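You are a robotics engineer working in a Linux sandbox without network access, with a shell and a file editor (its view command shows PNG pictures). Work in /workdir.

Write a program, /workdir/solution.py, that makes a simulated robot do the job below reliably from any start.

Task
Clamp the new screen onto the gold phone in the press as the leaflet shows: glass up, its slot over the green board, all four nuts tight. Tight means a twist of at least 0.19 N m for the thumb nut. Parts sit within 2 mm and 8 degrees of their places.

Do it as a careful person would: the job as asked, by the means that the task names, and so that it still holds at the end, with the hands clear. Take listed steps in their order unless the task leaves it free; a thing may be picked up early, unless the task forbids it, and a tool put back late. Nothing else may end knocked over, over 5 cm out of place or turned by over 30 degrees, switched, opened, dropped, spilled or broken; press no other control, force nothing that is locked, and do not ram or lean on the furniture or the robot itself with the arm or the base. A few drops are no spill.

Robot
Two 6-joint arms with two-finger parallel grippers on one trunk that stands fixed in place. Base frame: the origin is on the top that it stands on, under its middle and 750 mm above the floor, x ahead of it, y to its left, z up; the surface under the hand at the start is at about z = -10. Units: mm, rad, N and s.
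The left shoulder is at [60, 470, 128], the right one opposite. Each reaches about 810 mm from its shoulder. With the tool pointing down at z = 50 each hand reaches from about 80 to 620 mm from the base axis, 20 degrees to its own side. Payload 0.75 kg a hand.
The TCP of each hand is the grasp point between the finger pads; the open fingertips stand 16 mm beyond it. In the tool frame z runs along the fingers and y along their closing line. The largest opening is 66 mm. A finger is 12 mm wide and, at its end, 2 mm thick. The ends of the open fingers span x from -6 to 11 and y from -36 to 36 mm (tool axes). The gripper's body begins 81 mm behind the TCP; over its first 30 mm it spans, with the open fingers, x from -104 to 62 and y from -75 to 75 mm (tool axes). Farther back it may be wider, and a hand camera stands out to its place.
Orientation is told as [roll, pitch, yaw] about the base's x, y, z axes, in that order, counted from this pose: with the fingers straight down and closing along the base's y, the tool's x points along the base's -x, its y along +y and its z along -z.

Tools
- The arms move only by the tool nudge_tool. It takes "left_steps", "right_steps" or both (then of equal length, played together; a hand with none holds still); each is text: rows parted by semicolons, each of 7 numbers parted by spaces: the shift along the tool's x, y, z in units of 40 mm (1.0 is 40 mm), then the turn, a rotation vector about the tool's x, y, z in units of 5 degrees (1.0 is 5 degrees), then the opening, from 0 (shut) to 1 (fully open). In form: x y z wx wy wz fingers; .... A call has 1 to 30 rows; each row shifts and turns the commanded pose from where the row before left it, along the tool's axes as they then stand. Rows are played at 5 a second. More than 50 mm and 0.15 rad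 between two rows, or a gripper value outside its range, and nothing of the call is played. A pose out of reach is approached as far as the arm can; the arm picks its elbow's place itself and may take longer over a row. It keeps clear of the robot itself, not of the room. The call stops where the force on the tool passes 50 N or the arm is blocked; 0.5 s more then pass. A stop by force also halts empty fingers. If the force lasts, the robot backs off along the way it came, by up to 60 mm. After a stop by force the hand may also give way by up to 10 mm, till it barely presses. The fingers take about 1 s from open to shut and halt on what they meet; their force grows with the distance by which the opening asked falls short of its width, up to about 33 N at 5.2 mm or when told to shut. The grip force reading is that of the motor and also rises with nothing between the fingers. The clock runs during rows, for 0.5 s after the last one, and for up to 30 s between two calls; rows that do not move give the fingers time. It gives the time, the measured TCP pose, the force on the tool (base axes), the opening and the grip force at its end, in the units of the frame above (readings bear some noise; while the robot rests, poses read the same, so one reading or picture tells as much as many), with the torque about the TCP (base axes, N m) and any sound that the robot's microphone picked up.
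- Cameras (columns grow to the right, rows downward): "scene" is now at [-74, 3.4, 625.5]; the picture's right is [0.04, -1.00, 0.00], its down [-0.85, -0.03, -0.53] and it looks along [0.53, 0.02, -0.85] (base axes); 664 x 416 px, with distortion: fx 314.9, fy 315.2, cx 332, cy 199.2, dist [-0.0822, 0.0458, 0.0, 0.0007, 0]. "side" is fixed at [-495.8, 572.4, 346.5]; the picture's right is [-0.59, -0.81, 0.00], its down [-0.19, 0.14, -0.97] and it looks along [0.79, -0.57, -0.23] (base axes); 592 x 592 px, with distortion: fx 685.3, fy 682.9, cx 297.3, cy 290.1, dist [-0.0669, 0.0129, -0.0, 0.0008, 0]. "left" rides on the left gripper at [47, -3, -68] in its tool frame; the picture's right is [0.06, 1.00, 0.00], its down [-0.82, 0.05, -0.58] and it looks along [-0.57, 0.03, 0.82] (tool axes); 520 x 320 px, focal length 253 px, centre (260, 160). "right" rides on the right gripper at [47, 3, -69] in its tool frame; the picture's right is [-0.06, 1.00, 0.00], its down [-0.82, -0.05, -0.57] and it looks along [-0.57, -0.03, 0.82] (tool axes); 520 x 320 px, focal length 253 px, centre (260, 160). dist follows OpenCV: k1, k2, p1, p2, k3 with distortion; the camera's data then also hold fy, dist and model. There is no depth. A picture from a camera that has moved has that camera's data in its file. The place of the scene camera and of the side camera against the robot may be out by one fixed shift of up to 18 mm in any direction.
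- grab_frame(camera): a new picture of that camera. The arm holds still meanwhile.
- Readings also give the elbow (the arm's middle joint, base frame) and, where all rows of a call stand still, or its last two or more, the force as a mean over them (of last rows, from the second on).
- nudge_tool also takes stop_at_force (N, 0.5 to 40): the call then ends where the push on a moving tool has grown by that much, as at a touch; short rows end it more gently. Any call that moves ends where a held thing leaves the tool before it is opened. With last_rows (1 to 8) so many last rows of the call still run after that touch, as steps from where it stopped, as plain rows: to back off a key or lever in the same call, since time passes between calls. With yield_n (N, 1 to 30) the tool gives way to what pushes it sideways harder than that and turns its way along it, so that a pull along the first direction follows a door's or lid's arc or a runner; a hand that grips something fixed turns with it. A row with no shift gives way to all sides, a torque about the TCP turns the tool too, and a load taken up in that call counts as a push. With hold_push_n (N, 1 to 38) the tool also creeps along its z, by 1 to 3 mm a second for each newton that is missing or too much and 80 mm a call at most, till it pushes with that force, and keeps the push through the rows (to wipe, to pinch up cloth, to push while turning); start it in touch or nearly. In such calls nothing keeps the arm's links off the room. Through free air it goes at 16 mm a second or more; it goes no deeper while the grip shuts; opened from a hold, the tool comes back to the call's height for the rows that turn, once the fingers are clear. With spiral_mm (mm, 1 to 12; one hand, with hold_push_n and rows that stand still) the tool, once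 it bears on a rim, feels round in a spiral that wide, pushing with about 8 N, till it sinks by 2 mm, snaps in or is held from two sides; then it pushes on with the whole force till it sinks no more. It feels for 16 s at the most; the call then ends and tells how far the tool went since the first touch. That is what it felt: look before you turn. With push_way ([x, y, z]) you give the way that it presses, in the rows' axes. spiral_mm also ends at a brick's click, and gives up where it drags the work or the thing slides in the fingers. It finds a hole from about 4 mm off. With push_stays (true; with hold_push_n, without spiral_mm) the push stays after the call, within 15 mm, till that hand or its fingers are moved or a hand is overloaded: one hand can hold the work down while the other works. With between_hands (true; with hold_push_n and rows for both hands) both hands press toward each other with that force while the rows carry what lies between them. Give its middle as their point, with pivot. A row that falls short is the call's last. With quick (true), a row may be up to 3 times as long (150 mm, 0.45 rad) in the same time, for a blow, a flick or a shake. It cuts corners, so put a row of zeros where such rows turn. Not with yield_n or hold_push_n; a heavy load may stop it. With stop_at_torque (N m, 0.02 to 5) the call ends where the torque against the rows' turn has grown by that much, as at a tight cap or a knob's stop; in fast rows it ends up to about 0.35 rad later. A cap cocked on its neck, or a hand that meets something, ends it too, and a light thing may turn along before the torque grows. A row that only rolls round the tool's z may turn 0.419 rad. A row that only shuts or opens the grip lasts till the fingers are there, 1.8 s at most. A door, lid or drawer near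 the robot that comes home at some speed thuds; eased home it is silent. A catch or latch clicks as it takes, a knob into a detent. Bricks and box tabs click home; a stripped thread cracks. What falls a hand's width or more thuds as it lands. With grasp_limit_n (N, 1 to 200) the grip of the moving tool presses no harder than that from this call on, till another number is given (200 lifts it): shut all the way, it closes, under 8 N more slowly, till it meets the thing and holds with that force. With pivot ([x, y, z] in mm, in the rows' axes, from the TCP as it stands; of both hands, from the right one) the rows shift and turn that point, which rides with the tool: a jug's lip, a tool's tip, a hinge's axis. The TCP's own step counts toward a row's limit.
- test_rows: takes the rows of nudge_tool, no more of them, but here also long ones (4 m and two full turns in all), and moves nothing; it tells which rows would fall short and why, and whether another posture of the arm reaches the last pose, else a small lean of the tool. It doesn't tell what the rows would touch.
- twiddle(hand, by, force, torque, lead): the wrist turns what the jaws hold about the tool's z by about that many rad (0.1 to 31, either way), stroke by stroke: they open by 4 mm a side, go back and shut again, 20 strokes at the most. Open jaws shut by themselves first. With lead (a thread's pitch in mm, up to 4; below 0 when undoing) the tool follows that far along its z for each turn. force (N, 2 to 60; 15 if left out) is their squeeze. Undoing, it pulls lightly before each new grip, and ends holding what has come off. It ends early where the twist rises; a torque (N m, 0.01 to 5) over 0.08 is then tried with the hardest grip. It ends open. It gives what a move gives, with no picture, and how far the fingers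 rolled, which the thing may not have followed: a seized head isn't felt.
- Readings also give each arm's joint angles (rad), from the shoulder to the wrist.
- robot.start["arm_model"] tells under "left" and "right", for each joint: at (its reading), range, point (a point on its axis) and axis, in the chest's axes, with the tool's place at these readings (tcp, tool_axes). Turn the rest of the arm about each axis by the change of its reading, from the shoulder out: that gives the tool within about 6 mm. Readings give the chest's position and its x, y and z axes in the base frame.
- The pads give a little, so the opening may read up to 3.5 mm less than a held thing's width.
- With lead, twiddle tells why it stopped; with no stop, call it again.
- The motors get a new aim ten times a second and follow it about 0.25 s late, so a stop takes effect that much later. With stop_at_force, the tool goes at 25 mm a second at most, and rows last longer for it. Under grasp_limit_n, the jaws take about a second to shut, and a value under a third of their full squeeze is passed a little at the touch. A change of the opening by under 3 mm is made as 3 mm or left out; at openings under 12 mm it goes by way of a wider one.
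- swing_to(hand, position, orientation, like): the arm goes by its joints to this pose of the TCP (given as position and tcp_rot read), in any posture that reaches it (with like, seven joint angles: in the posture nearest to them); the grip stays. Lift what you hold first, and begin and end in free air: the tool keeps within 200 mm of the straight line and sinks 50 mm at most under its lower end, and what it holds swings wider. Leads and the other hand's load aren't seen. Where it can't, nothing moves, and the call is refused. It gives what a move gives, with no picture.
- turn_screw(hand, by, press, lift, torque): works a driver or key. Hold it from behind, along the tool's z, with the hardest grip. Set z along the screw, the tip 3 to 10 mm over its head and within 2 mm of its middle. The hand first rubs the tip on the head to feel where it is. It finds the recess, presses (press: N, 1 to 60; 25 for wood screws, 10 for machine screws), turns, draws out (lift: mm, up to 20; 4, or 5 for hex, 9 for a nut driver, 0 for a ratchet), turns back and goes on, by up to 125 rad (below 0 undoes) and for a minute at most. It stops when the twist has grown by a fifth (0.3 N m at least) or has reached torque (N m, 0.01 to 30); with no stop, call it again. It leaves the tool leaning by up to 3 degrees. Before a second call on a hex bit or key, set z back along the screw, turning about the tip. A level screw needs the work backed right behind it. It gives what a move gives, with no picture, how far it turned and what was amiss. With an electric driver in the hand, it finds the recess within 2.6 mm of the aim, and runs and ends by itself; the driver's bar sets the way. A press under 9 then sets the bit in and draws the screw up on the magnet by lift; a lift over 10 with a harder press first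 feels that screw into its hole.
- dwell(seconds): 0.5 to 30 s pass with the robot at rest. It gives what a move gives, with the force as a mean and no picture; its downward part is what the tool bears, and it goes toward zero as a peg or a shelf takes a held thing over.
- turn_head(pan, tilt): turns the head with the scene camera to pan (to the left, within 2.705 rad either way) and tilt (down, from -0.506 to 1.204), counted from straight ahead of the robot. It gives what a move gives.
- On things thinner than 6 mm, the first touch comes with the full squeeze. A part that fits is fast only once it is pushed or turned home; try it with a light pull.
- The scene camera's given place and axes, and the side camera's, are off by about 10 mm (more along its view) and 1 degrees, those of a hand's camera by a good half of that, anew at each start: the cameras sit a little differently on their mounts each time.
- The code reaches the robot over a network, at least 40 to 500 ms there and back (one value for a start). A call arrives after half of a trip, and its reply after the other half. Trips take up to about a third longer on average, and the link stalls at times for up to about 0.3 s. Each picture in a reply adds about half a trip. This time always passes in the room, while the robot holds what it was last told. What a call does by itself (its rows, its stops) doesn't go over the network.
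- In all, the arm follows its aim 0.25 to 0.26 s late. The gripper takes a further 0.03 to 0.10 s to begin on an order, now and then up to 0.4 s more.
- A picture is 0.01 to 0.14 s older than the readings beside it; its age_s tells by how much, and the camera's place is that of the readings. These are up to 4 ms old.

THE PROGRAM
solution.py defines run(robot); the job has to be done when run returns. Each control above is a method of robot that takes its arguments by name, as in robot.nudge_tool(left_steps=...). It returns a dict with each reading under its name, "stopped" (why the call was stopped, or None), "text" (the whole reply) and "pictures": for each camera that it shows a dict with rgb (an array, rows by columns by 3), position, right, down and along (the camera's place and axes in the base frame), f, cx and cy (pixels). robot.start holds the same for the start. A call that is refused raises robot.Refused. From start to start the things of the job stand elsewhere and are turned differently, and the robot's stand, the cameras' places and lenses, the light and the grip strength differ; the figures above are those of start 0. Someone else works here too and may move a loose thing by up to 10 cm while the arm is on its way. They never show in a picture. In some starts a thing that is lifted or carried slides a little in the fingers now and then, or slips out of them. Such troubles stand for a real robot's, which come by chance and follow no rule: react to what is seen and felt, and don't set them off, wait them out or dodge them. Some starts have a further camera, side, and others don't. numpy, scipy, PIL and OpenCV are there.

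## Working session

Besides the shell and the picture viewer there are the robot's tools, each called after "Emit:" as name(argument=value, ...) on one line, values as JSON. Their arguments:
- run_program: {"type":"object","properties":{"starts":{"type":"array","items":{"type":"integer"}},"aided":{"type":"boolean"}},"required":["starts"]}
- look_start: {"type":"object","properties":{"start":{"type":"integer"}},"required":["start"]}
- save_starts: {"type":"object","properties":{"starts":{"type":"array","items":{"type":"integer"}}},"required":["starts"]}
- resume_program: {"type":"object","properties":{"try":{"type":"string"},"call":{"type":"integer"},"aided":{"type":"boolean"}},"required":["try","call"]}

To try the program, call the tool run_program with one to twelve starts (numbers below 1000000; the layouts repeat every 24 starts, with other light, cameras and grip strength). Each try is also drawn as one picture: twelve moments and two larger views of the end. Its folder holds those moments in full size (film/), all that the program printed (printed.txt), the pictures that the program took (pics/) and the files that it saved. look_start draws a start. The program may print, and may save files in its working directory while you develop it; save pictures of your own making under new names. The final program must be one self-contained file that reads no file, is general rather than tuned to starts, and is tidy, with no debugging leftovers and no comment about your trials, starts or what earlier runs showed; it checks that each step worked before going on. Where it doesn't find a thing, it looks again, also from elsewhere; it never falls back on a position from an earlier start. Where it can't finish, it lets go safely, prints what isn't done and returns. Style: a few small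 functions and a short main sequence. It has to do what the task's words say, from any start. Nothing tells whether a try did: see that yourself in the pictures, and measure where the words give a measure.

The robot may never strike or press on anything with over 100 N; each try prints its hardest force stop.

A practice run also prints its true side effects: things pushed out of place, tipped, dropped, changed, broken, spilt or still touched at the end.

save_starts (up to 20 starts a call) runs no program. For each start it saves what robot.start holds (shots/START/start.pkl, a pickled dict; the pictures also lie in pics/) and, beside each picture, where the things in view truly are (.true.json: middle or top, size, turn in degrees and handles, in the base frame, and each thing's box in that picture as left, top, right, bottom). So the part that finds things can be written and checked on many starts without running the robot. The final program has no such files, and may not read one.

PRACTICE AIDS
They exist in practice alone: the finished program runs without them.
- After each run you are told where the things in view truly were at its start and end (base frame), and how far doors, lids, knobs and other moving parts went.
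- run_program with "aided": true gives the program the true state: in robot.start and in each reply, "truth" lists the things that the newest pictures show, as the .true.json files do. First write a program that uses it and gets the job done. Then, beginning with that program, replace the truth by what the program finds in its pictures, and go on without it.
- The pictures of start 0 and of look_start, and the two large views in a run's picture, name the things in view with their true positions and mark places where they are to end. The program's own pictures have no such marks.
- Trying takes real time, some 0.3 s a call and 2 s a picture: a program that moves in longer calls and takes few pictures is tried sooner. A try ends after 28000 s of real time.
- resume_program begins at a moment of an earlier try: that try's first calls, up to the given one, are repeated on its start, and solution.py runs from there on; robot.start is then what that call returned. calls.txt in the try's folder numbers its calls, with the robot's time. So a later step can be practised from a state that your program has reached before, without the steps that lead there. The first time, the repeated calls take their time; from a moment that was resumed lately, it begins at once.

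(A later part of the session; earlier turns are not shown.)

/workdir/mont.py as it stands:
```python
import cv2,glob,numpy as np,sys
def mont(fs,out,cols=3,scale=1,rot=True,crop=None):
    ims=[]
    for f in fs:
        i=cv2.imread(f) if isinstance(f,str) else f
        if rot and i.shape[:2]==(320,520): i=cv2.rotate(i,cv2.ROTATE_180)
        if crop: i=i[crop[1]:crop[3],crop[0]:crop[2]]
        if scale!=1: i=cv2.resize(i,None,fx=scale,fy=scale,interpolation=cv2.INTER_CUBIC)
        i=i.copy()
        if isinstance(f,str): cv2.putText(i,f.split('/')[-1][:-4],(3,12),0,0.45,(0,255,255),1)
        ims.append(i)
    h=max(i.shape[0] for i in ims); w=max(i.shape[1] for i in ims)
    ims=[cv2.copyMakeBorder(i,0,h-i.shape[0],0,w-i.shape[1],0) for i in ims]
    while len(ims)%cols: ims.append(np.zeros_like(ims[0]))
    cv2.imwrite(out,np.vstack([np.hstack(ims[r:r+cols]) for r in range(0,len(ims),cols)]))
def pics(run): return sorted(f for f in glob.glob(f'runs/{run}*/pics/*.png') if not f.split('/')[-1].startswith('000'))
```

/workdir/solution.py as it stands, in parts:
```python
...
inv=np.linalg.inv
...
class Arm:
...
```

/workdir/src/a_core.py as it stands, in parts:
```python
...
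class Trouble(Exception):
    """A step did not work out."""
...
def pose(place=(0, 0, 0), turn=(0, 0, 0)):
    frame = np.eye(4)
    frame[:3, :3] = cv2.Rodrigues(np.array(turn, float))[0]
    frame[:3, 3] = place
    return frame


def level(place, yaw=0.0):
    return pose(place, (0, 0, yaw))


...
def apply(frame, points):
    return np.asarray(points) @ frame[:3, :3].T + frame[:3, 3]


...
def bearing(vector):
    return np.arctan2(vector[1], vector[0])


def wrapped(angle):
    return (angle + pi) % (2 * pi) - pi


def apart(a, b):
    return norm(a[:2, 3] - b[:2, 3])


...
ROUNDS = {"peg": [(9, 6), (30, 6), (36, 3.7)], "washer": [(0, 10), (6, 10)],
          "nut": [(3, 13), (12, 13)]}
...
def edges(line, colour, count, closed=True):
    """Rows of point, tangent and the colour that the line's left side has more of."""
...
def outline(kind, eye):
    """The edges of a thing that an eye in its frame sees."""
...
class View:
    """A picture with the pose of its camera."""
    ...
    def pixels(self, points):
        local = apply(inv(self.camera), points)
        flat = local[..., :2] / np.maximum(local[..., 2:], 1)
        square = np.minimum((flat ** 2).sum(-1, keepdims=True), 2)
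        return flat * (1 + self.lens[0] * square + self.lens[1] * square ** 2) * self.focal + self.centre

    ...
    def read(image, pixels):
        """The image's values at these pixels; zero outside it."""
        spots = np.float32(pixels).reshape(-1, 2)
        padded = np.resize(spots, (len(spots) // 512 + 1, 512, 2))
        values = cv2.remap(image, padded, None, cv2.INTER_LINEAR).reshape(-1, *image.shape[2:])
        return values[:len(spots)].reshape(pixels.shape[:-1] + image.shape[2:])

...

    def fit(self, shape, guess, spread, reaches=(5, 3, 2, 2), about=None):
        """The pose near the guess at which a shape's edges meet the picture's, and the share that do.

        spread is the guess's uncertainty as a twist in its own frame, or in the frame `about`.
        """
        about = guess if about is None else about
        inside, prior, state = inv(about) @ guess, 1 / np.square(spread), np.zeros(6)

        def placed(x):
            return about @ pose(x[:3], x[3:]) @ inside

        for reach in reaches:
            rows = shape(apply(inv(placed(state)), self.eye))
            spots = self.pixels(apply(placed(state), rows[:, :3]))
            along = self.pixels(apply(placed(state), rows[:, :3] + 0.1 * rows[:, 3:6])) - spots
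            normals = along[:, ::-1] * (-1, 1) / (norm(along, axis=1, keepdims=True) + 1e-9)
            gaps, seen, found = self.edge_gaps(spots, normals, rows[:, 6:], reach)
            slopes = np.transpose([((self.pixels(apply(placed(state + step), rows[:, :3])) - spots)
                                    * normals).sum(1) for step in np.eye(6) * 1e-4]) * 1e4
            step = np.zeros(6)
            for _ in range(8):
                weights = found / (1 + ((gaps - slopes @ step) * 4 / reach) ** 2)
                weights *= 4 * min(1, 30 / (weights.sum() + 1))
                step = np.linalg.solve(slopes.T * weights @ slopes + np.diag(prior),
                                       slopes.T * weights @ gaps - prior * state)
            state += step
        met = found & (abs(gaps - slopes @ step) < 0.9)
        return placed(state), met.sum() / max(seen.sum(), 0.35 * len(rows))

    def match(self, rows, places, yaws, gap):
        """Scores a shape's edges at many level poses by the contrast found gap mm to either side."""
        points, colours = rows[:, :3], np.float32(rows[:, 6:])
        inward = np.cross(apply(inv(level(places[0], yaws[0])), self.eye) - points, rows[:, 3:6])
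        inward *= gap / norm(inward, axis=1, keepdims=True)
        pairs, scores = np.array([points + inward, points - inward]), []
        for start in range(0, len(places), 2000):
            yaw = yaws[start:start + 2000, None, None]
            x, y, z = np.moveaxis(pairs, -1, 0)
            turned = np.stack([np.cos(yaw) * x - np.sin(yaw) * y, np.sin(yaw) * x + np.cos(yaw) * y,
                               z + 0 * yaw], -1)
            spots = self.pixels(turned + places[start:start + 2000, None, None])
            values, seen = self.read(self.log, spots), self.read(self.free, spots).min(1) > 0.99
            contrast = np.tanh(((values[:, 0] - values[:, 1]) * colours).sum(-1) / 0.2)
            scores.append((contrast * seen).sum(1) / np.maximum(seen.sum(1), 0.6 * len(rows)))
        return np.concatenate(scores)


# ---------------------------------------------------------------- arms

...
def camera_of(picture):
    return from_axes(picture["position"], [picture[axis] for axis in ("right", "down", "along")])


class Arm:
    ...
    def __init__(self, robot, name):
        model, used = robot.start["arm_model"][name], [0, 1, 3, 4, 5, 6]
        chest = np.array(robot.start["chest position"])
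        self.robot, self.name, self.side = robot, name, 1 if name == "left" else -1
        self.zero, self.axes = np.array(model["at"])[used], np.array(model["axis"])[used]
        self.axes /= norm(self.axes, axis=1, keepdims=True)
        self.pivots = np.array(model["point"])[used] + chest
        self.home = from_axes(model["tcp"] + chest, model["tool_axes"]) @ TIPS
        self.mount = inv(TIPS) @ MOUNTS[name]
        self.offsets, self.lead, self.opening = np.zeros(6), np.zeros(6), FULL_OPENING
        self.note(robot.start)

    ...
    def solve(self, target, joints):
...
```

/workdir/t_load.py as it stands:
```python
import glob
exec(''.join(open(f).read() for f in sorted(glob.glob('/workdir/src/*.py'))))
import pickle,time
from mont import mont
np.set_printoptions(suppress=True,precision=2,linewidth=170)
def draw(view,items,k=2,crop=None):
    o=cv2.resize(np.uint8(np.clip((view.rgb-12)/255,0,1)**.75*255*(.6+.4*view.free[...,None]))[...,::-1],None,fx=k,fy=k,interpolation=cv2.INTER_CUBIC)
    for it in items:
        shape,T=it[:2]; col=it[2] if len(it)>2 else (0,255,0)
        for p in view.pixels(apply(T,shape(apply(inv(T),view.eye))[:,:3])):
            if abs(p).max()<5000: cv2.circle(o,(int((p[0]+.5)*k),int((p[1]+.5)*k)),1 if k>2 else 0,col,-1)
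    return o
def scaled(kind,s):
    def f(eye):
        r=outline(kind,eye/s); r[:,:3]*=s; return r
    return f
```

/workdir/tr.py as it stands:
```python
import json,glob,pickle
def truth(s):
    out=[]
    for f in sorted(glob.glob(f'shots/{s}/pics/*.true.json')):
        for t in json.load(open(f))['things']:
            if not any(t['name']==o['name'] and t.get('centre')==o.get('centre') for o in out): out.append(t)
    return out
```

View /workdir/v/a.png

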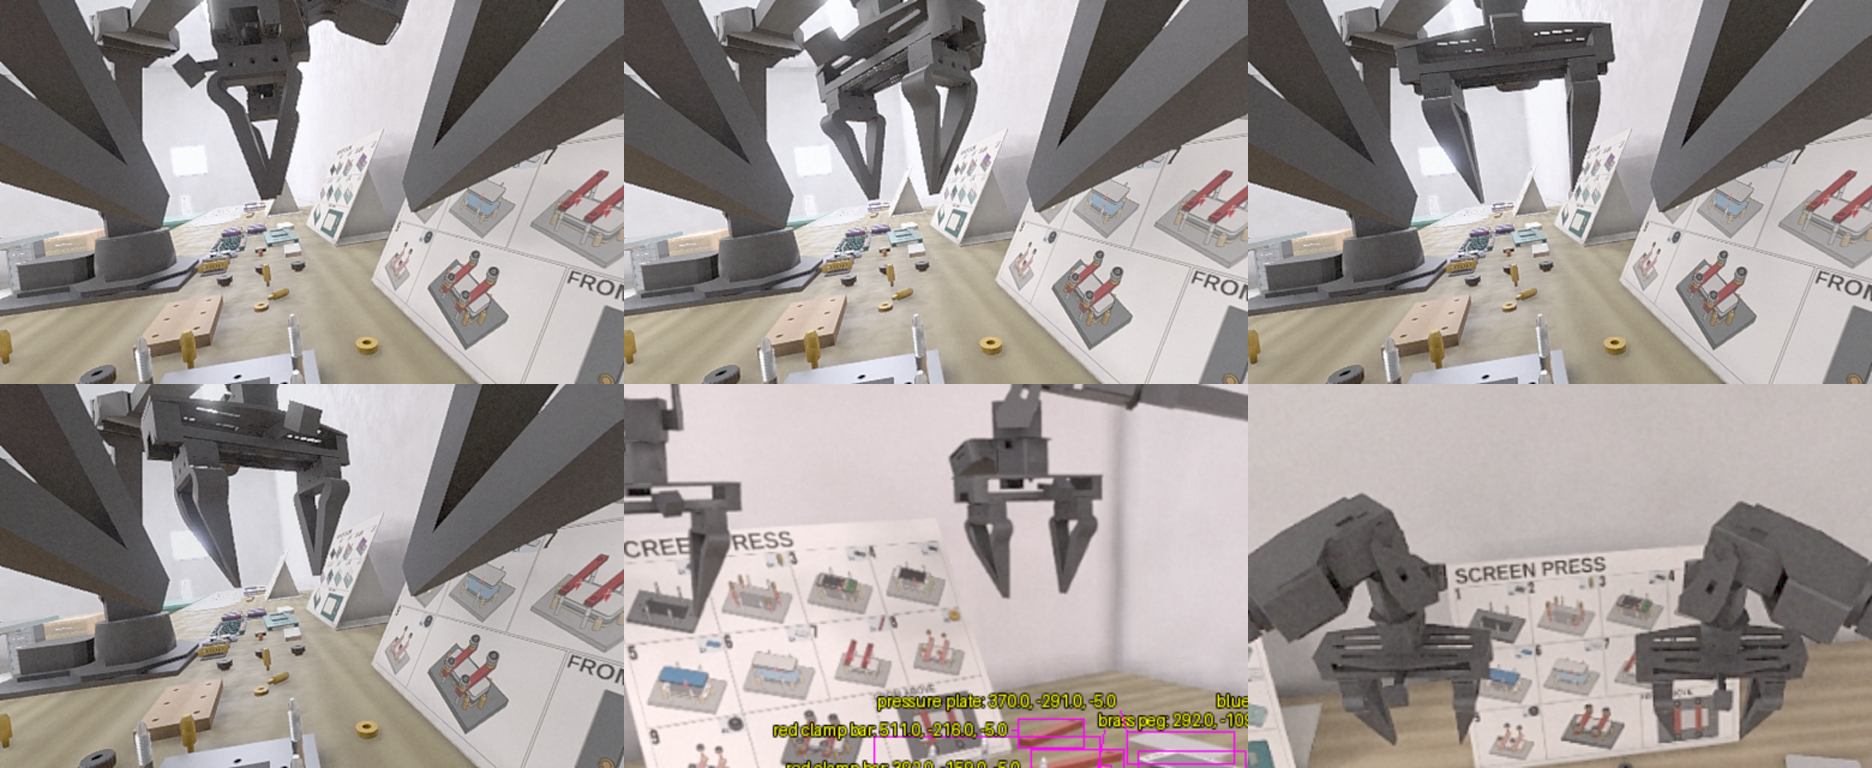

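```bash
cd /workdir && cat > t7.py <<'E'
from t_load import *
d=pickle.load(open('shots/0/start.pkl','rb'))
class R: start=d
for k,v in d['arm_model']['right'].items(): print(k,np.array(v).tolist())
a=Arm(R,'right')
print(a.joints)
for z in(0,60,120,160,220):
  for th in(0,-15,-30,-45,30,45):
    ok=[];q=a.joints
    rng=np.array(d['arm_model']['right']['range'])[[0,1,3,4,5,6]]
    for r in range(40,820,5):
        try:
            q=a.solve(level((60+r,-470,z))@pose(turn=(0,np.radians(th),0)),a.joints)
            if (q>rng[:,0]+.03).all() and (q<rng[:,1]-.03).all(): ok.append((r,q))
        except Trouble: pass
    print(z,th,ok[0][0],ok[0][1],ok[-1][0],ok[-1][1])
print([(pickle.load(open(f'shots/{s}/start.pkl','rb'))['pictures']['scene']['f']) for s in range(24)])
print([k for k in d])
E
python t7.py
```

```text
at [0.96429, 0.5695, 0.0, 0.81228, 0.00087, 1.78512, 0.95225]
range [[-3.05433, 3.05433], [-1.81514, 1.22173], [0.0, 0.0], [0.03491, 3.10669], [-3.05433, 3.05433], [-1.8326, 2.19911], [-3.05433, 3.05433]]
point [[60.0, -470.0, -48.0], [60.0, -470.0, 0.0], [60.0, -470.0, 0.0], [180.8, -295.9, 220.6], [292.7, -134.5, 258.2], [348.7, -53.8, 277.0], [347.1, -55.9, 172.3]]
axis [[0.0, 0.0, 1.0], [-0.8217, 0.57, 0.0], [0.0, 0.0, 0.0], [-0.8217, 0.57, 0.0], [0.5598, 0.807, 0.188], [-0.8218, 0.5698, 0.0009], [-0.0151, -0.0202, -0.9997]]
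slides [False, False, False, False, False, False, False]
tcp [345.8, -57.8, 77.3]
tool_axes [[-0.9998, -0.0113, 0.0145], [-0.0116, 0.9997, -0.0201], [-0.0143, -0.0202, -0.9997]]
[0.96 0.57 0.82 0.   1.78 0.95]
0 0 40 [-0.   -1.12  3.02 -0.    1.24 -0.  ] 595 [-0.    1.11  0.44 -0.    1.6  -0.  ]
0 -15 55 [ 0.07 -1.57  3.07 -0.02  1.38  0.07] 655 [-0.    1.17  0.33  0.    1.37 -0.  ]
0 -30 165 [-0.   -0.79  3.07  0.    0.34 -0.  ] 705 [-0.    1.14  0.48  0.    1.01 -0.  ]
0 -45 480 [-0.    0.32  2.19 -0.   -0.15 -0.  ] 750 [-0.    1.17  0.52  0.    0.66 -0.  ]
0 30 40 [-0.   -0.27  2.81 -0.    1.13 -0.  ] 490 [-0.    1.15  0.46 -0.    2.06 -0.  ]
0 45 40 [-0.    0.03  2.69 -0.    1.21 -0.  ] 435 [-0.    1.09  0.68 -0.    2.15 -0.  ]
60 0 40 [-0.   -1.21  2.83 -0.    1.53 -0.  ] 585 [-0.    1.04  0.38 -0.    1.73 -0.  ]
60 -15 45 [ 0.01 -1.57  2.87 -0.    1.58  0.  ] 645 [-0.    1.11  0.25  0.    1.51 -0.  ]
60 -30 110 [-0.03 -1.5   2.94  0.02  1.18 -0.03] 700 [-0.    1.1   0.36  0.    1.16 -0.  ]
60 -45 150 [ 0.02 -1.59  3.06 -0.02  0.89  0.03] 750 [-0.    1.14  0.38  0.    0.83 -0.  ]
60 30 40 [-0.   -0.53  2.7  -0.    1.49 -0.  ] 480 [-0.    1.03  0.48 -0.    2.15 -0.  ]
60 45 40 [-0.   -0.23  2.63 -0.    1.53 -0.  ] 410 [-0.    0.88  0.9  -0.    2.15 -0.  ]
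120 0 40 [-0.   -1.19  2.62 -0.    1.71 -0.  ] 565 [-0.    0.91  0.42  0.    1.81 -0.  ]
120 -15 55 [ 0.07 -1.41  2.66 -0.02  1.62  0.06] 625 [-0.    0.95  0.38  0.    1.56 -0.  ]
120 -30 105 [ 0.02 -1.45  2.74 -0.01  1.33  0.02] 685 [-0.    1.    0.35  0.    1.27 -0.  ]
120 -45 145 [ 0.01 -1.54  2.85 -0.01  1.04  0.01] 740 [-0.    1.08  0.31  0.    0.97 -0.  ]
120 30 40 [-0.   -0.66  2.55 -0.    1.77 -0.  ] 450 [-0.    0.81  0.71 -0.    2.14 -0.  ]
120 45 40 [-0.   -0.41  2.52 -0.    1.82 -0.  ] 370 [-0.    0.65  1.12 -0.    2.16 -0.  ]
160 0 40 [-0.   -1.16  2.48 -0.    1.82 -0.  ] 550 [-0.    0.86  0.38  0.    1.9  -0.  ]
160 -15 40 [ 0.   -1.4   2.52 -0.    1.76  0.  ] 610 [-0.    0.89  0.35  0.    1.64 -0.  ]
160 -30 95 [ 0.   -1.43  2.6  -0.    1.45  0.  ] 670 [-0.    0.91  0.38  0.    1.32 -0.  ]
160 -45 150 [ 0.02 -1.44  2.72 -0.02  1.08  0.02] 725 [-0.    0.94  0.44  0.    0.98 -0.  ]
160 30 40 [-0.   -0.7   2.44 -0.    1.93 -0.  ] 425 [-0.    0.67  0.83 -0.    2.17 -0.  ]
160 45 40 [-0.   -0.48  2.43 -0.    1.99 -0.  ] 330 [-0.    0.47  1.3  -0.    2.17 -0.  ]
220 0 40 [-0.   -1.08  2.26  0.    1.96 -0.  ] 520 [-0.    0.77  0.34  0.    2.03 -0.  ]
220 -15 55 [ 0.07 -1.23  2.3  -0.02  1.82  0.06] 580 [-0.    0.78  0.35  0.    1.75 -0.  ]
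220 -30 100 [ 0.01 -1.3   2.38 -0.    1.54  0.01] 645 [-0.    0.85  0.29  0.    1.48 -0.  ]
220 -45 140 [ 0.   -1.38  2.51 -0.    1.23  0.  ] 705 [-0.    0.88  0.35  0.    1.13 -0.  ]
220 30 40 [-0.   -0.72  2.24 -0.    2.14 -0.  ] 355 [-0.    0.37  1.13 -0.    2.16 -0.  ]
220 45 90 [-0.   -0.37  2.13 -0.    2.17 -0.  ] 195 [-0.   -0.02  1.78 -0.    2.17 -0.  ]
[314.9, 338.5, 330.4, 285.6, 313.7, 318.7, 349.6, 283.6, 288.0, 350.2, 273.3, 334.2, 341.3, 342.7, 281.8, 321.5, 275.8, 280.0, 336.3, 333.4, 324.2, 377.9, 362.3, 289.9]
['stopped', 'text', 'clock', 'left_position', 'left_tcp_rot', 'left_wrist_force', 'left_wrist_torque', 'left_width', 'left_grasp_force', 'left_joint angles', 'left_elbow', 'right_position', 'right_tcp_rot', 'right_wrist_force', 'right_wrist_torque', 'right_width', 'right_grasp_force', 'right_joint angles', 'right_elbow', 'chest position', 'chest axes', 'head pan, tilt', 'pictures', 'arm_model']
```

```bash
cd /workdir && cat > t8.py <<'E'
from t_load import *
from tr import truth
import json,collections
S=collections.defaultdict(list)
for s in range(24):
    d=pickle.load(open(f'shots/{s}/start.pkl','rb')); p=d['pictures']['scene']
    v=View(p,camera_of(p)); T=json.load(open(f'shots/{s}/pics/000_scene.true.json'))['things']
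    z=T[0]['foot_top_z'][0]
    X,Y=np.meshgrid(np.arange(100,450,5),np.arange(-400,400,5),indexing='ij')
    S['table'].append(np.median(v.read(v.log,v.pixels(np.stack([X,Y,0*X+z],-1))).reshape(-1,3),0))
    for t in T:
        b=t['box']; c=np.array([[(b[0]+b[2])/2-.5,(b[1]+b[3])/2-.5]])
        if t['name']=='press base': c=v.pixels(apply(level([*t['centre'][:2],z+14],np.radians(t['yaw'])),[[0,0,0]]))
        if t['name']=='yellow washer': c+=(b[2]-b[0])*.33*np.array([1,0])
        S[t['name']].append(v.read(v.log,c)[0])
for k,x in S.items():
    x=np.array(x); f=np.c_[x.mean(1),x[:,0]-x[:,1],x[:,0]-x[:,2]]
    print('%-16s'%k,len(x),'L',np.percentile(f[:,0],[0,10,50,90,100]),'R-G',np.percentile(f[:,1],[0,10,50,90,100]),'R-B',np.percentile(f[:,2],[0,10,50,90,100]))
print(T[0])
E
python t8.py
```

```text
Traceback (most recent call last):
  File "/workdir/t8.py", line 12, in <module>
    b=t['box']; c=np.array([[(b[0]+b[2])/2-.5,(b[1]+b[3])/2-.5]])
      ~^^^^^^^
KeyError: 'box'
```

```bash
cd /workdir && head -c 900 shots/1/pics/000_scene.true.json
```

```text
{"time_s": 0.0, "things": [{"name": "press base", "centre": [211.0, -217.0, 37.0], "size": [189.0, 130.0, 75.0], "yaw": 5.0, "tilt": 0, "foot_top_z": [0.0, 75.0], "box": [272, 190, 380, 294]}, {"name": "brass peg", "centre": [361.0, 48.0, 25.0], "size": [13.0, 13.0, 38.0], "yaw": 147.0, "tilt": 0, "foot_top_z": [6.0, 44.0], "box": [165, 234, 176, 245]}, {"name": "brass peg", "centre": [370.0, -60.0, 19.0], "size": [13.0, 13.0, 38.0], "yaw": -156.0, "tilt": 0, "foot_top_z": [0.0, 37.0], "box": [216, 207, 225, 219]}, {"name": "brass peg", "centre": [335.0, -33.0, 19.0], "size": [13.0, 13.0, 38.0], "yaw": -43.0, "tilt": 0, "foot_top_z": [0.0, 37.0], "box": [209, 225, 220, 237]}, {"name": "brass peg", "centre": [406.0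, -243.0, 19.0], "size": [13.0, 13.0, 38.0], "yaw": 1.0, "tilt": 0, "foot_top_z": [0.0, 37.0], "box": [286, 160, 293, 172]}, {"name": "brass peg", "centre": [349.0, -206.0, 19.0
```

```bash
cd /workdir && sed -i "s/        b=t\['box'\]; c=/        if 'box' not in t: continue\n        b=t['box']; c=/" t8.py && python t8.py; python - <<'E'
from tr import truth
import numpy as np
for s in range(24):
    T=truth(s); z=T[0]['foot_top_z'][0]
    for t in T:
        if (abs(t['foot_top_z'][0]-z)>1 and 'screen' not in t['name']) or t['tilt']: print(s,z,t)
    P=[t for t in T if t['size'][1]<30]
    for i,a in enumerate(P):
        for b in P[:i]:
            d=np.hypot(*np.subtract(a['centre'],b['centre'])[:2])
            if d<36: print('   close',s,a['name'],b['name'],a['centre'],round(d))
E
```

```text
table            24 L [4.44 4.57 4.72 4.8  4.92] R-G [0.09 0.16 0.22 0.32 0.37] R-B [0.39 0.45 0.55 0.73 0.92]
press base       24 L [3.7  3.9  4.   4.18 4.47] R-G [-0.07 -0.02  0.06  0.1   0.14] R-B [-0.08 -0.04  0.05  0.12  0.14]
brass peg        144 L [3.78 3.88 4.04 4.22 4.79] R-G [0.2  0.33 0.44 0.54 0.6 ] R-B [0.88 1.29 1.63 1.95 2.15]
gold phone       24 L [3.96 3.99 4.14 4.24 4.31] R-G [-0.08 -0.01  0.06  0.1   0.14] R-B [-0.13 -0.03  0.03  0.11  0.14]
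new screen       24 L [3.72 3.88 3.95 4.05 4.07] R-G [-0.09 -0.03  0.05  0.09  0.11] R-B [-0.08 -0.02  0.06  0.11  0.13]
blue rubber pad  24 L [3.86 4.5  4.64 4.76 4.79] R-G [-0.67 -0.62 -0.49 -0.37  0.15] R-B [-0.99 -0.92 -0.83 -0.68  0.19]
pressure plate   24 L [4.81 4.99 5.09 5.16 5.21] R-G [-0.09 -0.04  0.06  0.11  0.15] R-B [-0.05 -0.    0.08  0.14  0.18]
red clamp bar    48 L [4.1  4.29 4.43 4.54 4.64] R-G [0.76 0.81 0.89 1.04 1.14] R-B [0.88 0.93 1.01 1.08 1.23]
yellow washer    71 L [4.01 4.52 4.71 4.88 5.  ] R-G [0.13 0.19 0.27 0.33 0.37] R-B [0.84 0.94 1.04 1.19 1.37]
{'name': 'press base', 'centre': [341.0, -26.0, 30.0], 'size': [187.0, 129.0, 75.0], 'yaw': 81.0, 'tilt': 0, 'foot_top_z': [-7.0, 68.0], 'box': [254, 118, 330, 179]}
0 -10.0 {'name': 'brass peg', 'centre': [331.0, 270.0, -4.0], 'size': [12.0, 12.0, 35.0], 'yaw': -50.0, 'tilt': 90, 'foot_top_z': [-12.0, 4.0]}
   close 0 yellow washer brass peg [310.0, 242.0, -7.0] 35
1 0.0 {'name': 'brass peg', 'centre': [361.0, 48.0, 25.0], 'size': [13.0, 13.0, 38.0], 'yaw': 147.0, 'tilt': 0, 'foot_top_z': [6.0, 44.0]}
   close 1 yellow washer brass peg [368.0, 46.0, 3.0] 7
14 -1.0 {'name': 'brass peg', 'centre': [250.0, 13.0, 10.0], 'size': [11.0, 11.0, 34.0], 'yaw': 133.0, 'tilt': 90, 'foot_top_z': [2.0, 18.0]}
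   close 14 yellow washer brass peg [247.0, 10.0, 2.0] 4
   close 17 yellow washer brass peg [71.0, 138.0, -4.0] 15
20 -7.0 {'name': 'brass peg', 'centre': [303.0, 219.0, 15.0], 'size': [11.0, 11.0, 33.0], 'yaw': -46.0, 'tilt': 0, 'foot_top_z': [-2.0, 32.0], 'box': [334, 11, 353, 26]}
   close 20 yellow washer brass peg [310.0, 225.0, -5.0] 9
```

```bash
cd /workdir
python - <<'E'
s=open('/workdir/src/a_core.py').read()
s=s.replace('''    def fit(self, shape, guess, spread, reaches=(5, 3, 2, 2), about=None):
        """The pose near the guess at which a shape's edges meet the picture's, and the share that do.

        spread is the guess's uncertainty as a twist in its own frame, or in the frame `about`.
        """
        about = guess if about is None else about
        inside, prior, state = inv(about) @ guess, 1 / np.square(spread), np.zeros(6)
''','''    def fit(self, shape, guess, spread, slop, about=None):
        """The pose near the guess at which a shape's edges meet the picture's, and the share that do.

        spread is the guess's uncertainty as a twist in its own frame, or in the frame `about`;
        slop is how far its edges may lie from their places.
        """
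        about = guess if about is None else about
        inside, prior, state = inv(about) @ guess, 1 / np.square(spread), np.zeros(6)
        widest = max(slop * self.focal[0] / norm(self.eye - guess[:3, 3]), 2.5)
        reaches = [*np.geomspace(widest, 2, 2 + int(2.5 * np.log(widest / 2))), 2]
''')
old=s[s.index('    def match(self'):s.index('# ---------------------------------------------------------------- arms')]
new='''    def match(self, shape, eye, places, yaws, gap):
        """Scores a shape, seen from this eye, at many level poses by the contrast across its edges."""
        rows = shape(eye)
        inward = np.cross(eye - rows[:, :3], rows[:, 3:6])
        inward *= gap / norm(inward, axis=1, keepdims=True)
        pairs = np.array([rows[:, :3] + inward, rows[:, :3] - inward])
        scores, chosen = np.zeros(len(places)), np.arange(len(places))
        for stride in (5, 1):
            x, y, z = np.moveaxis(pairs[:, ::stride], -1, 0)
            for part in np.array_split(chosen, len(chosen) // 4000 + 1):
                cos, sin = np.cos(yaws[part, None, None]), np.sin(yaws[part, None, None])
                turned = np.stack([cos * x - sin * y, sin * x + cos * y, z + 0 * cos], -1)
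                spots = self.pixels(turned + places[part, None, None])
                values, seen = self.read(self.log, spots), self.read(self.free, spots).min(1) > 0.99
                contrast = np.tanh(((values[:, 0] - values[:, 1]) * rows[::stride, 6:]).sum(-1) / 0.2)
                scores[part] = (contrast * seen).sum(1) / np.maximum(seen.sum(1), 0.7 * x.shape[1])
            chosen = np.argsort(-scores)[:1500] if stride > 1 else chosen[np.argsort(-scores[chosen])]
        return [(level(places[index], yaws[index]), scores[index]) for index in chosen]


'''
s=s.replace(old,new)
s=s.replace("self.offsets, self.lead, self.opening =","self.limits = np.array(model[\"range\"])[used]\n        self.offsets, self.lead, self.opening =")
open('/workdir/src/a_core.py','w').write(s)
E
cat > src/b_find.py <<'E'


# ---------------------------------------------------------------- finding things

class Bench:
    """What is known of the table and of the things on it."""

    def __init__(self):
        self.scale, self.table, self.things = 1.0, -5.0, []

    def shape(self, kind):
        return lambda eye: outline(kind, eye / self.scale) * np.repeat([self.scale, 1], [3, 6])

    def seeds(self, view, kind, step):
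        """Places on the table whose colour in the view suits this kind of thing."""
        x, y = np.mgrid[-20:660:step, -680:480:step]
        places = np.stack([x, y, np.full(x.shape, self.table + 11 * (kind == "screen"))], -1)
        spots = view.pixels(places + (0, 0, 20 if kind == "peg" else 8))
        seen = view.read(view.free, spots) > 0.99
        red, green, blue = np.moveaxis(view.read(view.log, spots), -1, 0)
        warmth, wood = red - blue, np.median((red - blue)[seen])
        suits = {"peg": warmth > wood + 0.4, "washer": warmth > wood + 0.1, "pad": warmth < -0.35,
                 "bar": red - green > 0.55}.get(kind, abs(warmth) < 0.3)
        size = {"press": 80, "bar": 10, "peg": 6, "washer": 18, "nut": 20}.get(kind, 40)
        share = cv2.blur(np.float32(suits & seen), (size // step, size // step))
        return places[share > (0.35 if kind in ROUNDS else 0.6)]

    def spot(self, view, kind, gap):
        """Level poses on the table at which the view may show this kind of thing, best first."""
        places = self.seeds(view, kind, 2 if kind in ROUNDS else 5)
        if kind in ROUNDS:
            eye, yaws = np.array([200, 0, 330]), bearing((view.eye - places).T)
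        else:
            turns = np.arange(0, 2 * pi if kind in ("phone", "screen") else pi, 0.09)
            eye, yaws = np.array([0, 0, 2000]), np.tile(turns, len(places))
            places = np.repeat(places, len(turns), axis=0)
        found = []
        for frame, score in view.match(self.shape(kind), eye, places, yaws, gap):
            if score > 0.15 and all(apart(frame, other) > 14 for other, _ in found):
                found.append((frame, score))
        return found
E
cat > t9.py <<'E'
from t_load import *
import json
K={'gold phone':'phone','new screen':'screen','blue rubber pad':'pad','pressure plate':'plate','red clamp bar':'bar','brass peg':'peg','yellow washer':'washer','press base':'press'}
for s in range(24):
    d=pickle.load(open(f'shots/{s}/start.pkl','rb')); p=d['pictures']['scene']
    v=View(p,camera_of(p)); T=json.load(open(f'shots/{s}/pics/000_scene.true.json'))['things']
    b=Bench(); t0=time.time()
    f=b.spot(v,'press',7); t=T[0]
    F,q=v.fit(b.shape('press'),f[0][0],[10,10,40,.002,.002,.1],8)
    print(s,'%.1f'%(time.time()-t0),f[0][0][:2,3]-t['centre'][:2],'%.1f'%np.degrees(wrapped(2*(bearing(F[:2,0])-np.radians(t['yaw'])))/2),[round(x[1],2) for x in f[:4]],[round(apart(f[0][0],x[0])) for x in f[1:4]],'%.2f'%q)
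E
python t9.py
```

```text
0 4.1 [-5.  9.] 0.2 [np.float64(0.69), np.float64(0.38), np.float64(0.36), np.float64(0.32)] [14, 40, 20] 0.82
1 2.1 [-6.  7.] -0.1 [np.float64(0.54), np.float64(0.37), np.float64(0.35), np.float64(0.33)] [15, 16, 30] 0.89
2 3.3 [16.  9.] -0.4 [np.float64(0.72), np.float64(0.4), np.float64(0.37), np.float64(0.37)] [15, 16, 15] 0.88
3 3.4 [  1. -14.] -0.4 [np.float64(0.74), np.float64(0.37), np.float64(0.36), np.float64(0.35)] [14, 261, 397] 0.87
4 3.1 [ 340. -192.] 81.6 [np.float64(0.38), np.float64(0.38), np.float64(0.36), np.float64(0.36)] [347, 354, 358] 0.37
5 3.2 [-8.  1.] 0.2 [np.float64(0.75), np.float64(0.39), np.float64(0.36), np.float64(0.35)] [14, 21, 16] 0.87
6 2.0 [12.  0.] -0.7 [np.float64(0.73), np.float64(0.37), np.float64(0.34), np.float64(0.33)] [16, 16, 16] 0.89
7 2.6 [20. -4.] 0.2 [np.float64(0.64), np.float64(0.38), np.float64(0.38), np.float64(0.35)] [15, 25, 39] 0.82
8 2.5 [ 27. -13.] -0.8 [np.float64(0.7), np.float64(0.34), np.float64(0.34), np.float64(0.33)] [30, 14, 15] 0.84
9 3.1 [7. 0.] -0.6 [np.float64(0.42), np.float64(0.4), np.float64(0.32), np.float64(0.32)] [15, 47, 582] 0.85
10 4.1 [13. 19.] 0.3 [np.float64(0.72), np.float64(0.43), np.float64(0.39), np.float64(0.36)] [14, 35, 16] 0.85
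11 2.7 [4. 5.] 0.9 [np.float64(0.69), np.float64(0.37), np.float64(0.36), np.float64(0.35)] [14, 537, 14] 0.80
12 3.0 [-4.  3.] -0.7 [np.float64(0.52), np.float64(0.4), np.float64(0.38), np.float64(0.37)] [14, 14, 40] 0.84
13 2.4 [18.  0.] 0.9 [np.float64(0.54), np.float64(0.38), np.float64(0.35), np.float64(0.35)] [40, 14, 14] 0.79
14 2.8 [15.  7.] 0.5 [np.float64(0.73), np.float64(0.38), np.float64(0.38), np.float64(0.37)] [35, 14, 16] 0.87
15 3.4 [ 4. -2.] 0.2 [np.float64(0.49), np.float64(0.33), np.float64(0.33), np.float64(0.31)] [15, 15, 508] 0.89
16 3.3 [18. -2.] -0.6 [np.float64(0.79), np.float64(0.39), np.float64(0.39), np.float64(0.38)] [15, 14, 16] 0.83
17 3.3 [ -8. -10.] -0.0 [np.float64(0.63), np.float64(0.36), np.float64(0.36), np.float64(0.34)] [14, 14, 25] 0.80
18 2.9 [ 9. -4.] -0.4 [np.float64(0.68), np.float64(0.38), np.float64(0.37), np.float64(0.34)] [16, 30, 14] 0.80
19 3.1 [18. -7.] 0.5 [np.float64(0.65), np.float64(0.36), np.float64(0.36), np.float64(0.35)] [15, 30, 40] 0.85
20 3.5 [ 4. -7.] -0.4 [np.float64(0.61), np.float64(0.35), np.float64(0.34), np.float64(0.33)] [14, 14, 35] 0.80
21 3.1 [ 2. 14.] 0.1 [np.float64(0.61), np.float64(0.38), np.float64(0.37), np.float64(0.34)] [513, 500, 25] 0.84
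22 3.1 [31. -1.] -0.7 [np.float64(0.42), np.float64(0.38), np.float64(0.35), np.float64(0.34)] [16, 45, 25] 0.77
23 3.8 [9. 6.] 0.7 [np.float64(0.72), np.float64(0.41), np.float64(0.39), np.float64(0.38)] [14, 14, 25] 0.81
```

```bash
cd /workdir && cat > src/b_find.py <<'E'


# ---------------------------------------------------------------- finding things

def scaled(kind, scale):
    return lambda eye: outline(kind, eye / scale) * np.repeat([scale, 1], [3, 6])


def seeds(view, kind, height, step):
    """Places on the table whose colour in the view suits this kind of thing."""
    x, y = np.mgrid[-20:660:step, -680:480:step]
    places = np.stack([x, y, np.full(x.shape, height)], -1)
    spots = view.pixels(places + (0, 0, 20 if kind == "peg" else 8))
    seen = view.read(view.free, spots) > 0.99
    red, green, blue = np.moveaxis(view.read(view.log, spots), -1, 0)
    warmth, wood = red - blue, np.median((red - blue)[seen])
    suits = {"peg": warmth > wood + 0.4, "washer": warmth > wood + 0.1, "pad": warmth < -0.35,
             "bar": red - green > 0.55}.get(kind, abs(warmth) < 0.3)
    size = {"press": 80, "bar": 10, "peg": 6, "washer": 18, "nut": 20}.get(kind, 40)
    share = cv2.blur(np.float32(suits & seen), (size // step, size // step))
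    return places[share > (0.35 if kind in ROUNDS else 0.6)]


def likely_poses(view, kind, scale, height, step):
    """Level poses at this height at which the view may show a kind of thing, best first."""
    places = seeds(view, kind, height, step)
    if kind in ROUNDS:
        eye, yaws = np.array([200, 0, 330]), bearing((view.eye - places).T)
    else:
        turns = np.arange(0, 2 * pi if kind in ("phone", "screen") else pi, step / 60)
        eye, yaws = np.array([0, 0, 2000]), np.tile(turns, len(places))
        places = np.repeat(places, len(turns), axis=0)
    found = []
    for frame, score in view.match(scaled(kind, scale), eye, places, yaws, 0.8 * step):
        if score > 0.15 and len(found) < 12 and all(apart(frame, other) > 12 for other in found):
            found.append(frame)
    return found


def sight_press(view, table):
    """The press in a view whose camera's pose and the kit's scale are only roughly known."""
    fits = [(*view.fit(scaled("press", scale), frame, (15, 15, 20, 0.06, 0.06, 0.1), 12), scale)
            for scale in (0.87, 0.95, 1.04, 1.13) for frame in likely_poses(view, "press", scale, table, 10)[:2]]
    frame, share, scale = max(fits, key=lambda fit: fit[1], default=(None, 0, 1))
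    if share < 0.55:
        raise Trouble("the press is not in view")
    return frame, scale
E
cat > t9.py <<'E'
from t_load import *
import json
for s in range(24):
    d=pickle.load(open(f'shots/{s}/start.pkl','rb')); p=d['pictures']['scene']
    v=View(p,camera_of(p)); T=json.load(open(f'shots/{s}/pics/000_scene.true.json'))['things']
    t0=time.time()
    F,sc=sight_press(v,-5); t=T[0]
    print(s,'%.1f'%(time.time()-t0),F[:3,3]-t['centre'],'%.1f'%np.degrees(wrapped(2*(bearing(F[:2,0])-np.radians(t['yaw'])))/2),sc,t['size'][0]/180)
for s in(0,8,12,16):
    D=pickle.load(open(f'runs/006_start{s}/log.pkl','rb')); L=D['log'] if isinstance(D,dict) else D
    for l in L[::5]:
        v=View(l['pic'],camera_of(l['pic']));t0=time.time()
        try: F,sc=sight_press(v,-5); print(s,'%.1f'%(time.time()-t0),v.eye.round(),F[:3,3].round(),sc,v.fit(scaled('press',sc),F,(5,5,5,.02,.02,.02),2)[1])
        except Trouble: print(s,'fail',v.eye)
E
python t9.py
```

```text
0 3.1 [-40.69   4.64  32.19] -0.3 0.87 0.9611111111111111
1 1.6 [  1.47   0.32 -58.91] -0.2 1.13 1.05
2 2.3 [ 37.01  14.23 -87.81] -0.5 1.04 0.9277777777777778
3 2.3 [  4.34 -15.83 -46.74] -0.7 1.04 0.9722222222222222
4 2.2 [12.41 -2.52 10.42] 0.1 1.04 1.0444444444444445
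5 2.3 [ 12.2   -4.28 -78.47] 0.2 1.04 0.9444444444444444
6 1.6 [ 24.24   0.85 -62.65] -0.6 1.04 0.9444444444444444
7 2.0 [-23.4    6.44  30.  ] 0.0 0.95 1.038888888888889
8 1.9 [ 56.65 -14.15 -86.04] -1.0 1.04 0.9444444444444444
9 2.1 [-38.87   9.6   46.17] -0.8 0.95 1.0777777777777777
10 2.9 [ 30.25  18.06 -69.45] 0.2 1.04 0.9555555555555556
11 2.1 [-41.52   5.69  35.63] 0.7 0.87 0.9722222222222222
12 2.1 [-23.28   2.11   1.69] -0.7 1.04 1.0666666666666667
13 1.8 [ 35.05  -0.47 -62.34] 0.7 1.13 1.0166666666666666
14 1.8 [-20.35  19.78  29.93] 0.4 0.87 0.9555555555555556
15 2.3 [ 12.81  -2.62 -68.16] 0.2 1.13 1.0666666666666667
16 2.2 [  63.06    0.71 -116.07] -0.8 1.13 0.95
17 2.2 [-50.6   -3.34  36.81] -0.5 0.95 1.0555555555555556
18 2.3 [ 42.36  -7.69 -91.68] -0.8 1.04 0.9611111111111111
19 2.1 [-1.22 -6.39  8.69] 0.2 0.87 0.9277777777777778
20 2.5 [ 26.84  -3.12 -82.6 ] -1.1 1.04 0.9277777777777778
21 2.5 [-37.47  15.98  31.02] 0.3 0.95 1.0222222222222221
22 2.1 [ 7.09 -7.39  3.41] -1.0 1.04 1.0666666666666667
23 2.5 [ 11.9    2.34 -39.08] 0.5 1.04 1.038888888888889
0 1.9 [239.  27. 173.] [308.  28.  18.] 0.87 0.8561151079136691
0 1.7 [236.  38. 197.] [311.  26.  21.] 0.87 0.9467680608365019
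0 1.5 [294.  82. 166.] [322.   8. -27.] 1.13 0.8669724770642202
0 1.7 [235.   2. 174.] [321.  30. -13.] 1.04 0.8571428571428571
0 1.6 [233. -24. 177.] [310.  29.   4.] 0.95 0.855072463768116
0 1.9 [313. -72. 179.] [302.  40. -32.] 1.13 0.7761194029850746
0 1.9 [244.  25. 168.] [317.  27. -25.] 1.04 0.8401639344262295
0 1.7 [221.  75. 184.] [321.  21. -27.] 1.04 0.7607142857142857
0 1.4 [287.  96. 175.] [309.  20.  -9.] 0.95 0.8875502008032129
0 1.6 [222.  25. 157.] [303.  27.   5.] 0.87 0.775
0 1.9 [228.  -8. 178.] [316.  34. -26.] 1.04 0.8164794007490637
0 1.9 [294. -54. 182.] [303.  29.  -7.] 0.95 0.8367346938775511
8 1.8 [222. -16. 182.] [278. -15.  -8.] 0.95 0.895397489539749
8 1.6 [220.  -4. 205.] [270. -14.  10.] 0.87 0.8798283261802575
8 1.4 [277.  37. 172.] [274. -10.   8.] 0.87 0.8541666666666666
8 1.8 [217. -35. 181.] [279. -16.  -7.] 0.95 0.7892561983471075
8 1.6 [215. -60. 185.] [279. -14.  -8.] 0.95 0.8320610687022901
8 1.3 [ 294. -108.  192.] [282.  -8.  -2.] 0.95 0.8
8 1.5 [226. -19. 178.] [279. -27.  13.] 0.87 0.8851063829787233
8 1.4 [203.  31. 190.] [278. -21.  15.] 0.87 0.7678571428571429
8 1.2 [269.  53. 183.] [288. -15.  13.] 0.87 0.9076305220883534
8 1.3 [204. -21. 166.] [290. -29. -18.] 1.04 0.8
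8 1.3 [210. -52. 195.] [279. -33.  15.] 0.87 0.890625
8 1.3 [277. -99. 193.] [288. -39.  14.] 0.87 0.8853211009174312
12 1.9 [186. -10. 189.] [253. -16.   2.] 1.04 0.864406779661017
12 1.6 [185.  -1. 201.] [253. -12.   2.] 1.04 0.8776371308016878
12 1.2 [242.  42. 171.] [260.  -7.   1.] 1.04 0.8770053475935828
12 1.7 [183. -32. 179.] [252. -16.   1.] 1.04 0.8305785123966942
12 1.6 [179. -56. 182.] [253. -20.   2.] 1.04 0.8320610687022901
12 1.4 [ 259. -104.  191.] [261. -33.  17.] 0.95 0.9180327868852459
12 1.5 [193. -15. 172.] [259. -30. -13.] 1.13 0.8078602620087336
12 1.5 [168.  37. 184.] [251. -25.   4.] 1.04 0.7877697841726619
12 1.4 [236.  58. 179.] [253.  -8.  17.] 0.95 0.8936170212765957
12 1.1 [171. -16. 161.] [252. -30.   3.] 1.04 0.7527272727272727
12 1.5 [176. -48. 192.] [259. -34.   4.] 1.04 0.816
12 1.3 [241. -96. 187.] [271. -27. -14.] 1.13 0.9207920792079208
16 1.7 [159. -10. 193.] [234. -12.  -4.] 0.95 0.9214285714285714
16 1.6 [159.   0. 205.] [230. -13.  14.] 0.87 0.9540229885057471
16 1.2 [217.  42. 174.] [235. -12.  11.] 0.87 0.9182692307692307
16 1.7 [156. -32. 182.] [228. -14.  12.] 0.87 0.9
16 1.8 [153. -56. 184.] [225. -16.  13.] 0.87 0.9111111111111111
16 1.3 [ 231. -105.  193.] [230. -15.  -4.] 0.95 0.896551724137931
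16 1.3 [166. -15. 176.] [229. -14.  11.] 0.87 0.8807692307692307
16 1.5 [143.  38. 188.] [230. -11.  13.] 0.87 0.75
16 1.3 [210.  58. 180.] [244. -26. -23.] 1.04 0.948
16 1.1 [144. -16. 164.] [242. -16. -19.] 1.04 0.7892857142857143
16 1.3 [151. -47. 194.] [234. -16.  -3.] 0.95 0.8636363636363636
16 0.9 [214. -94. 193.] [230. -26.  13.] 0.87 0.8680851063829788
```

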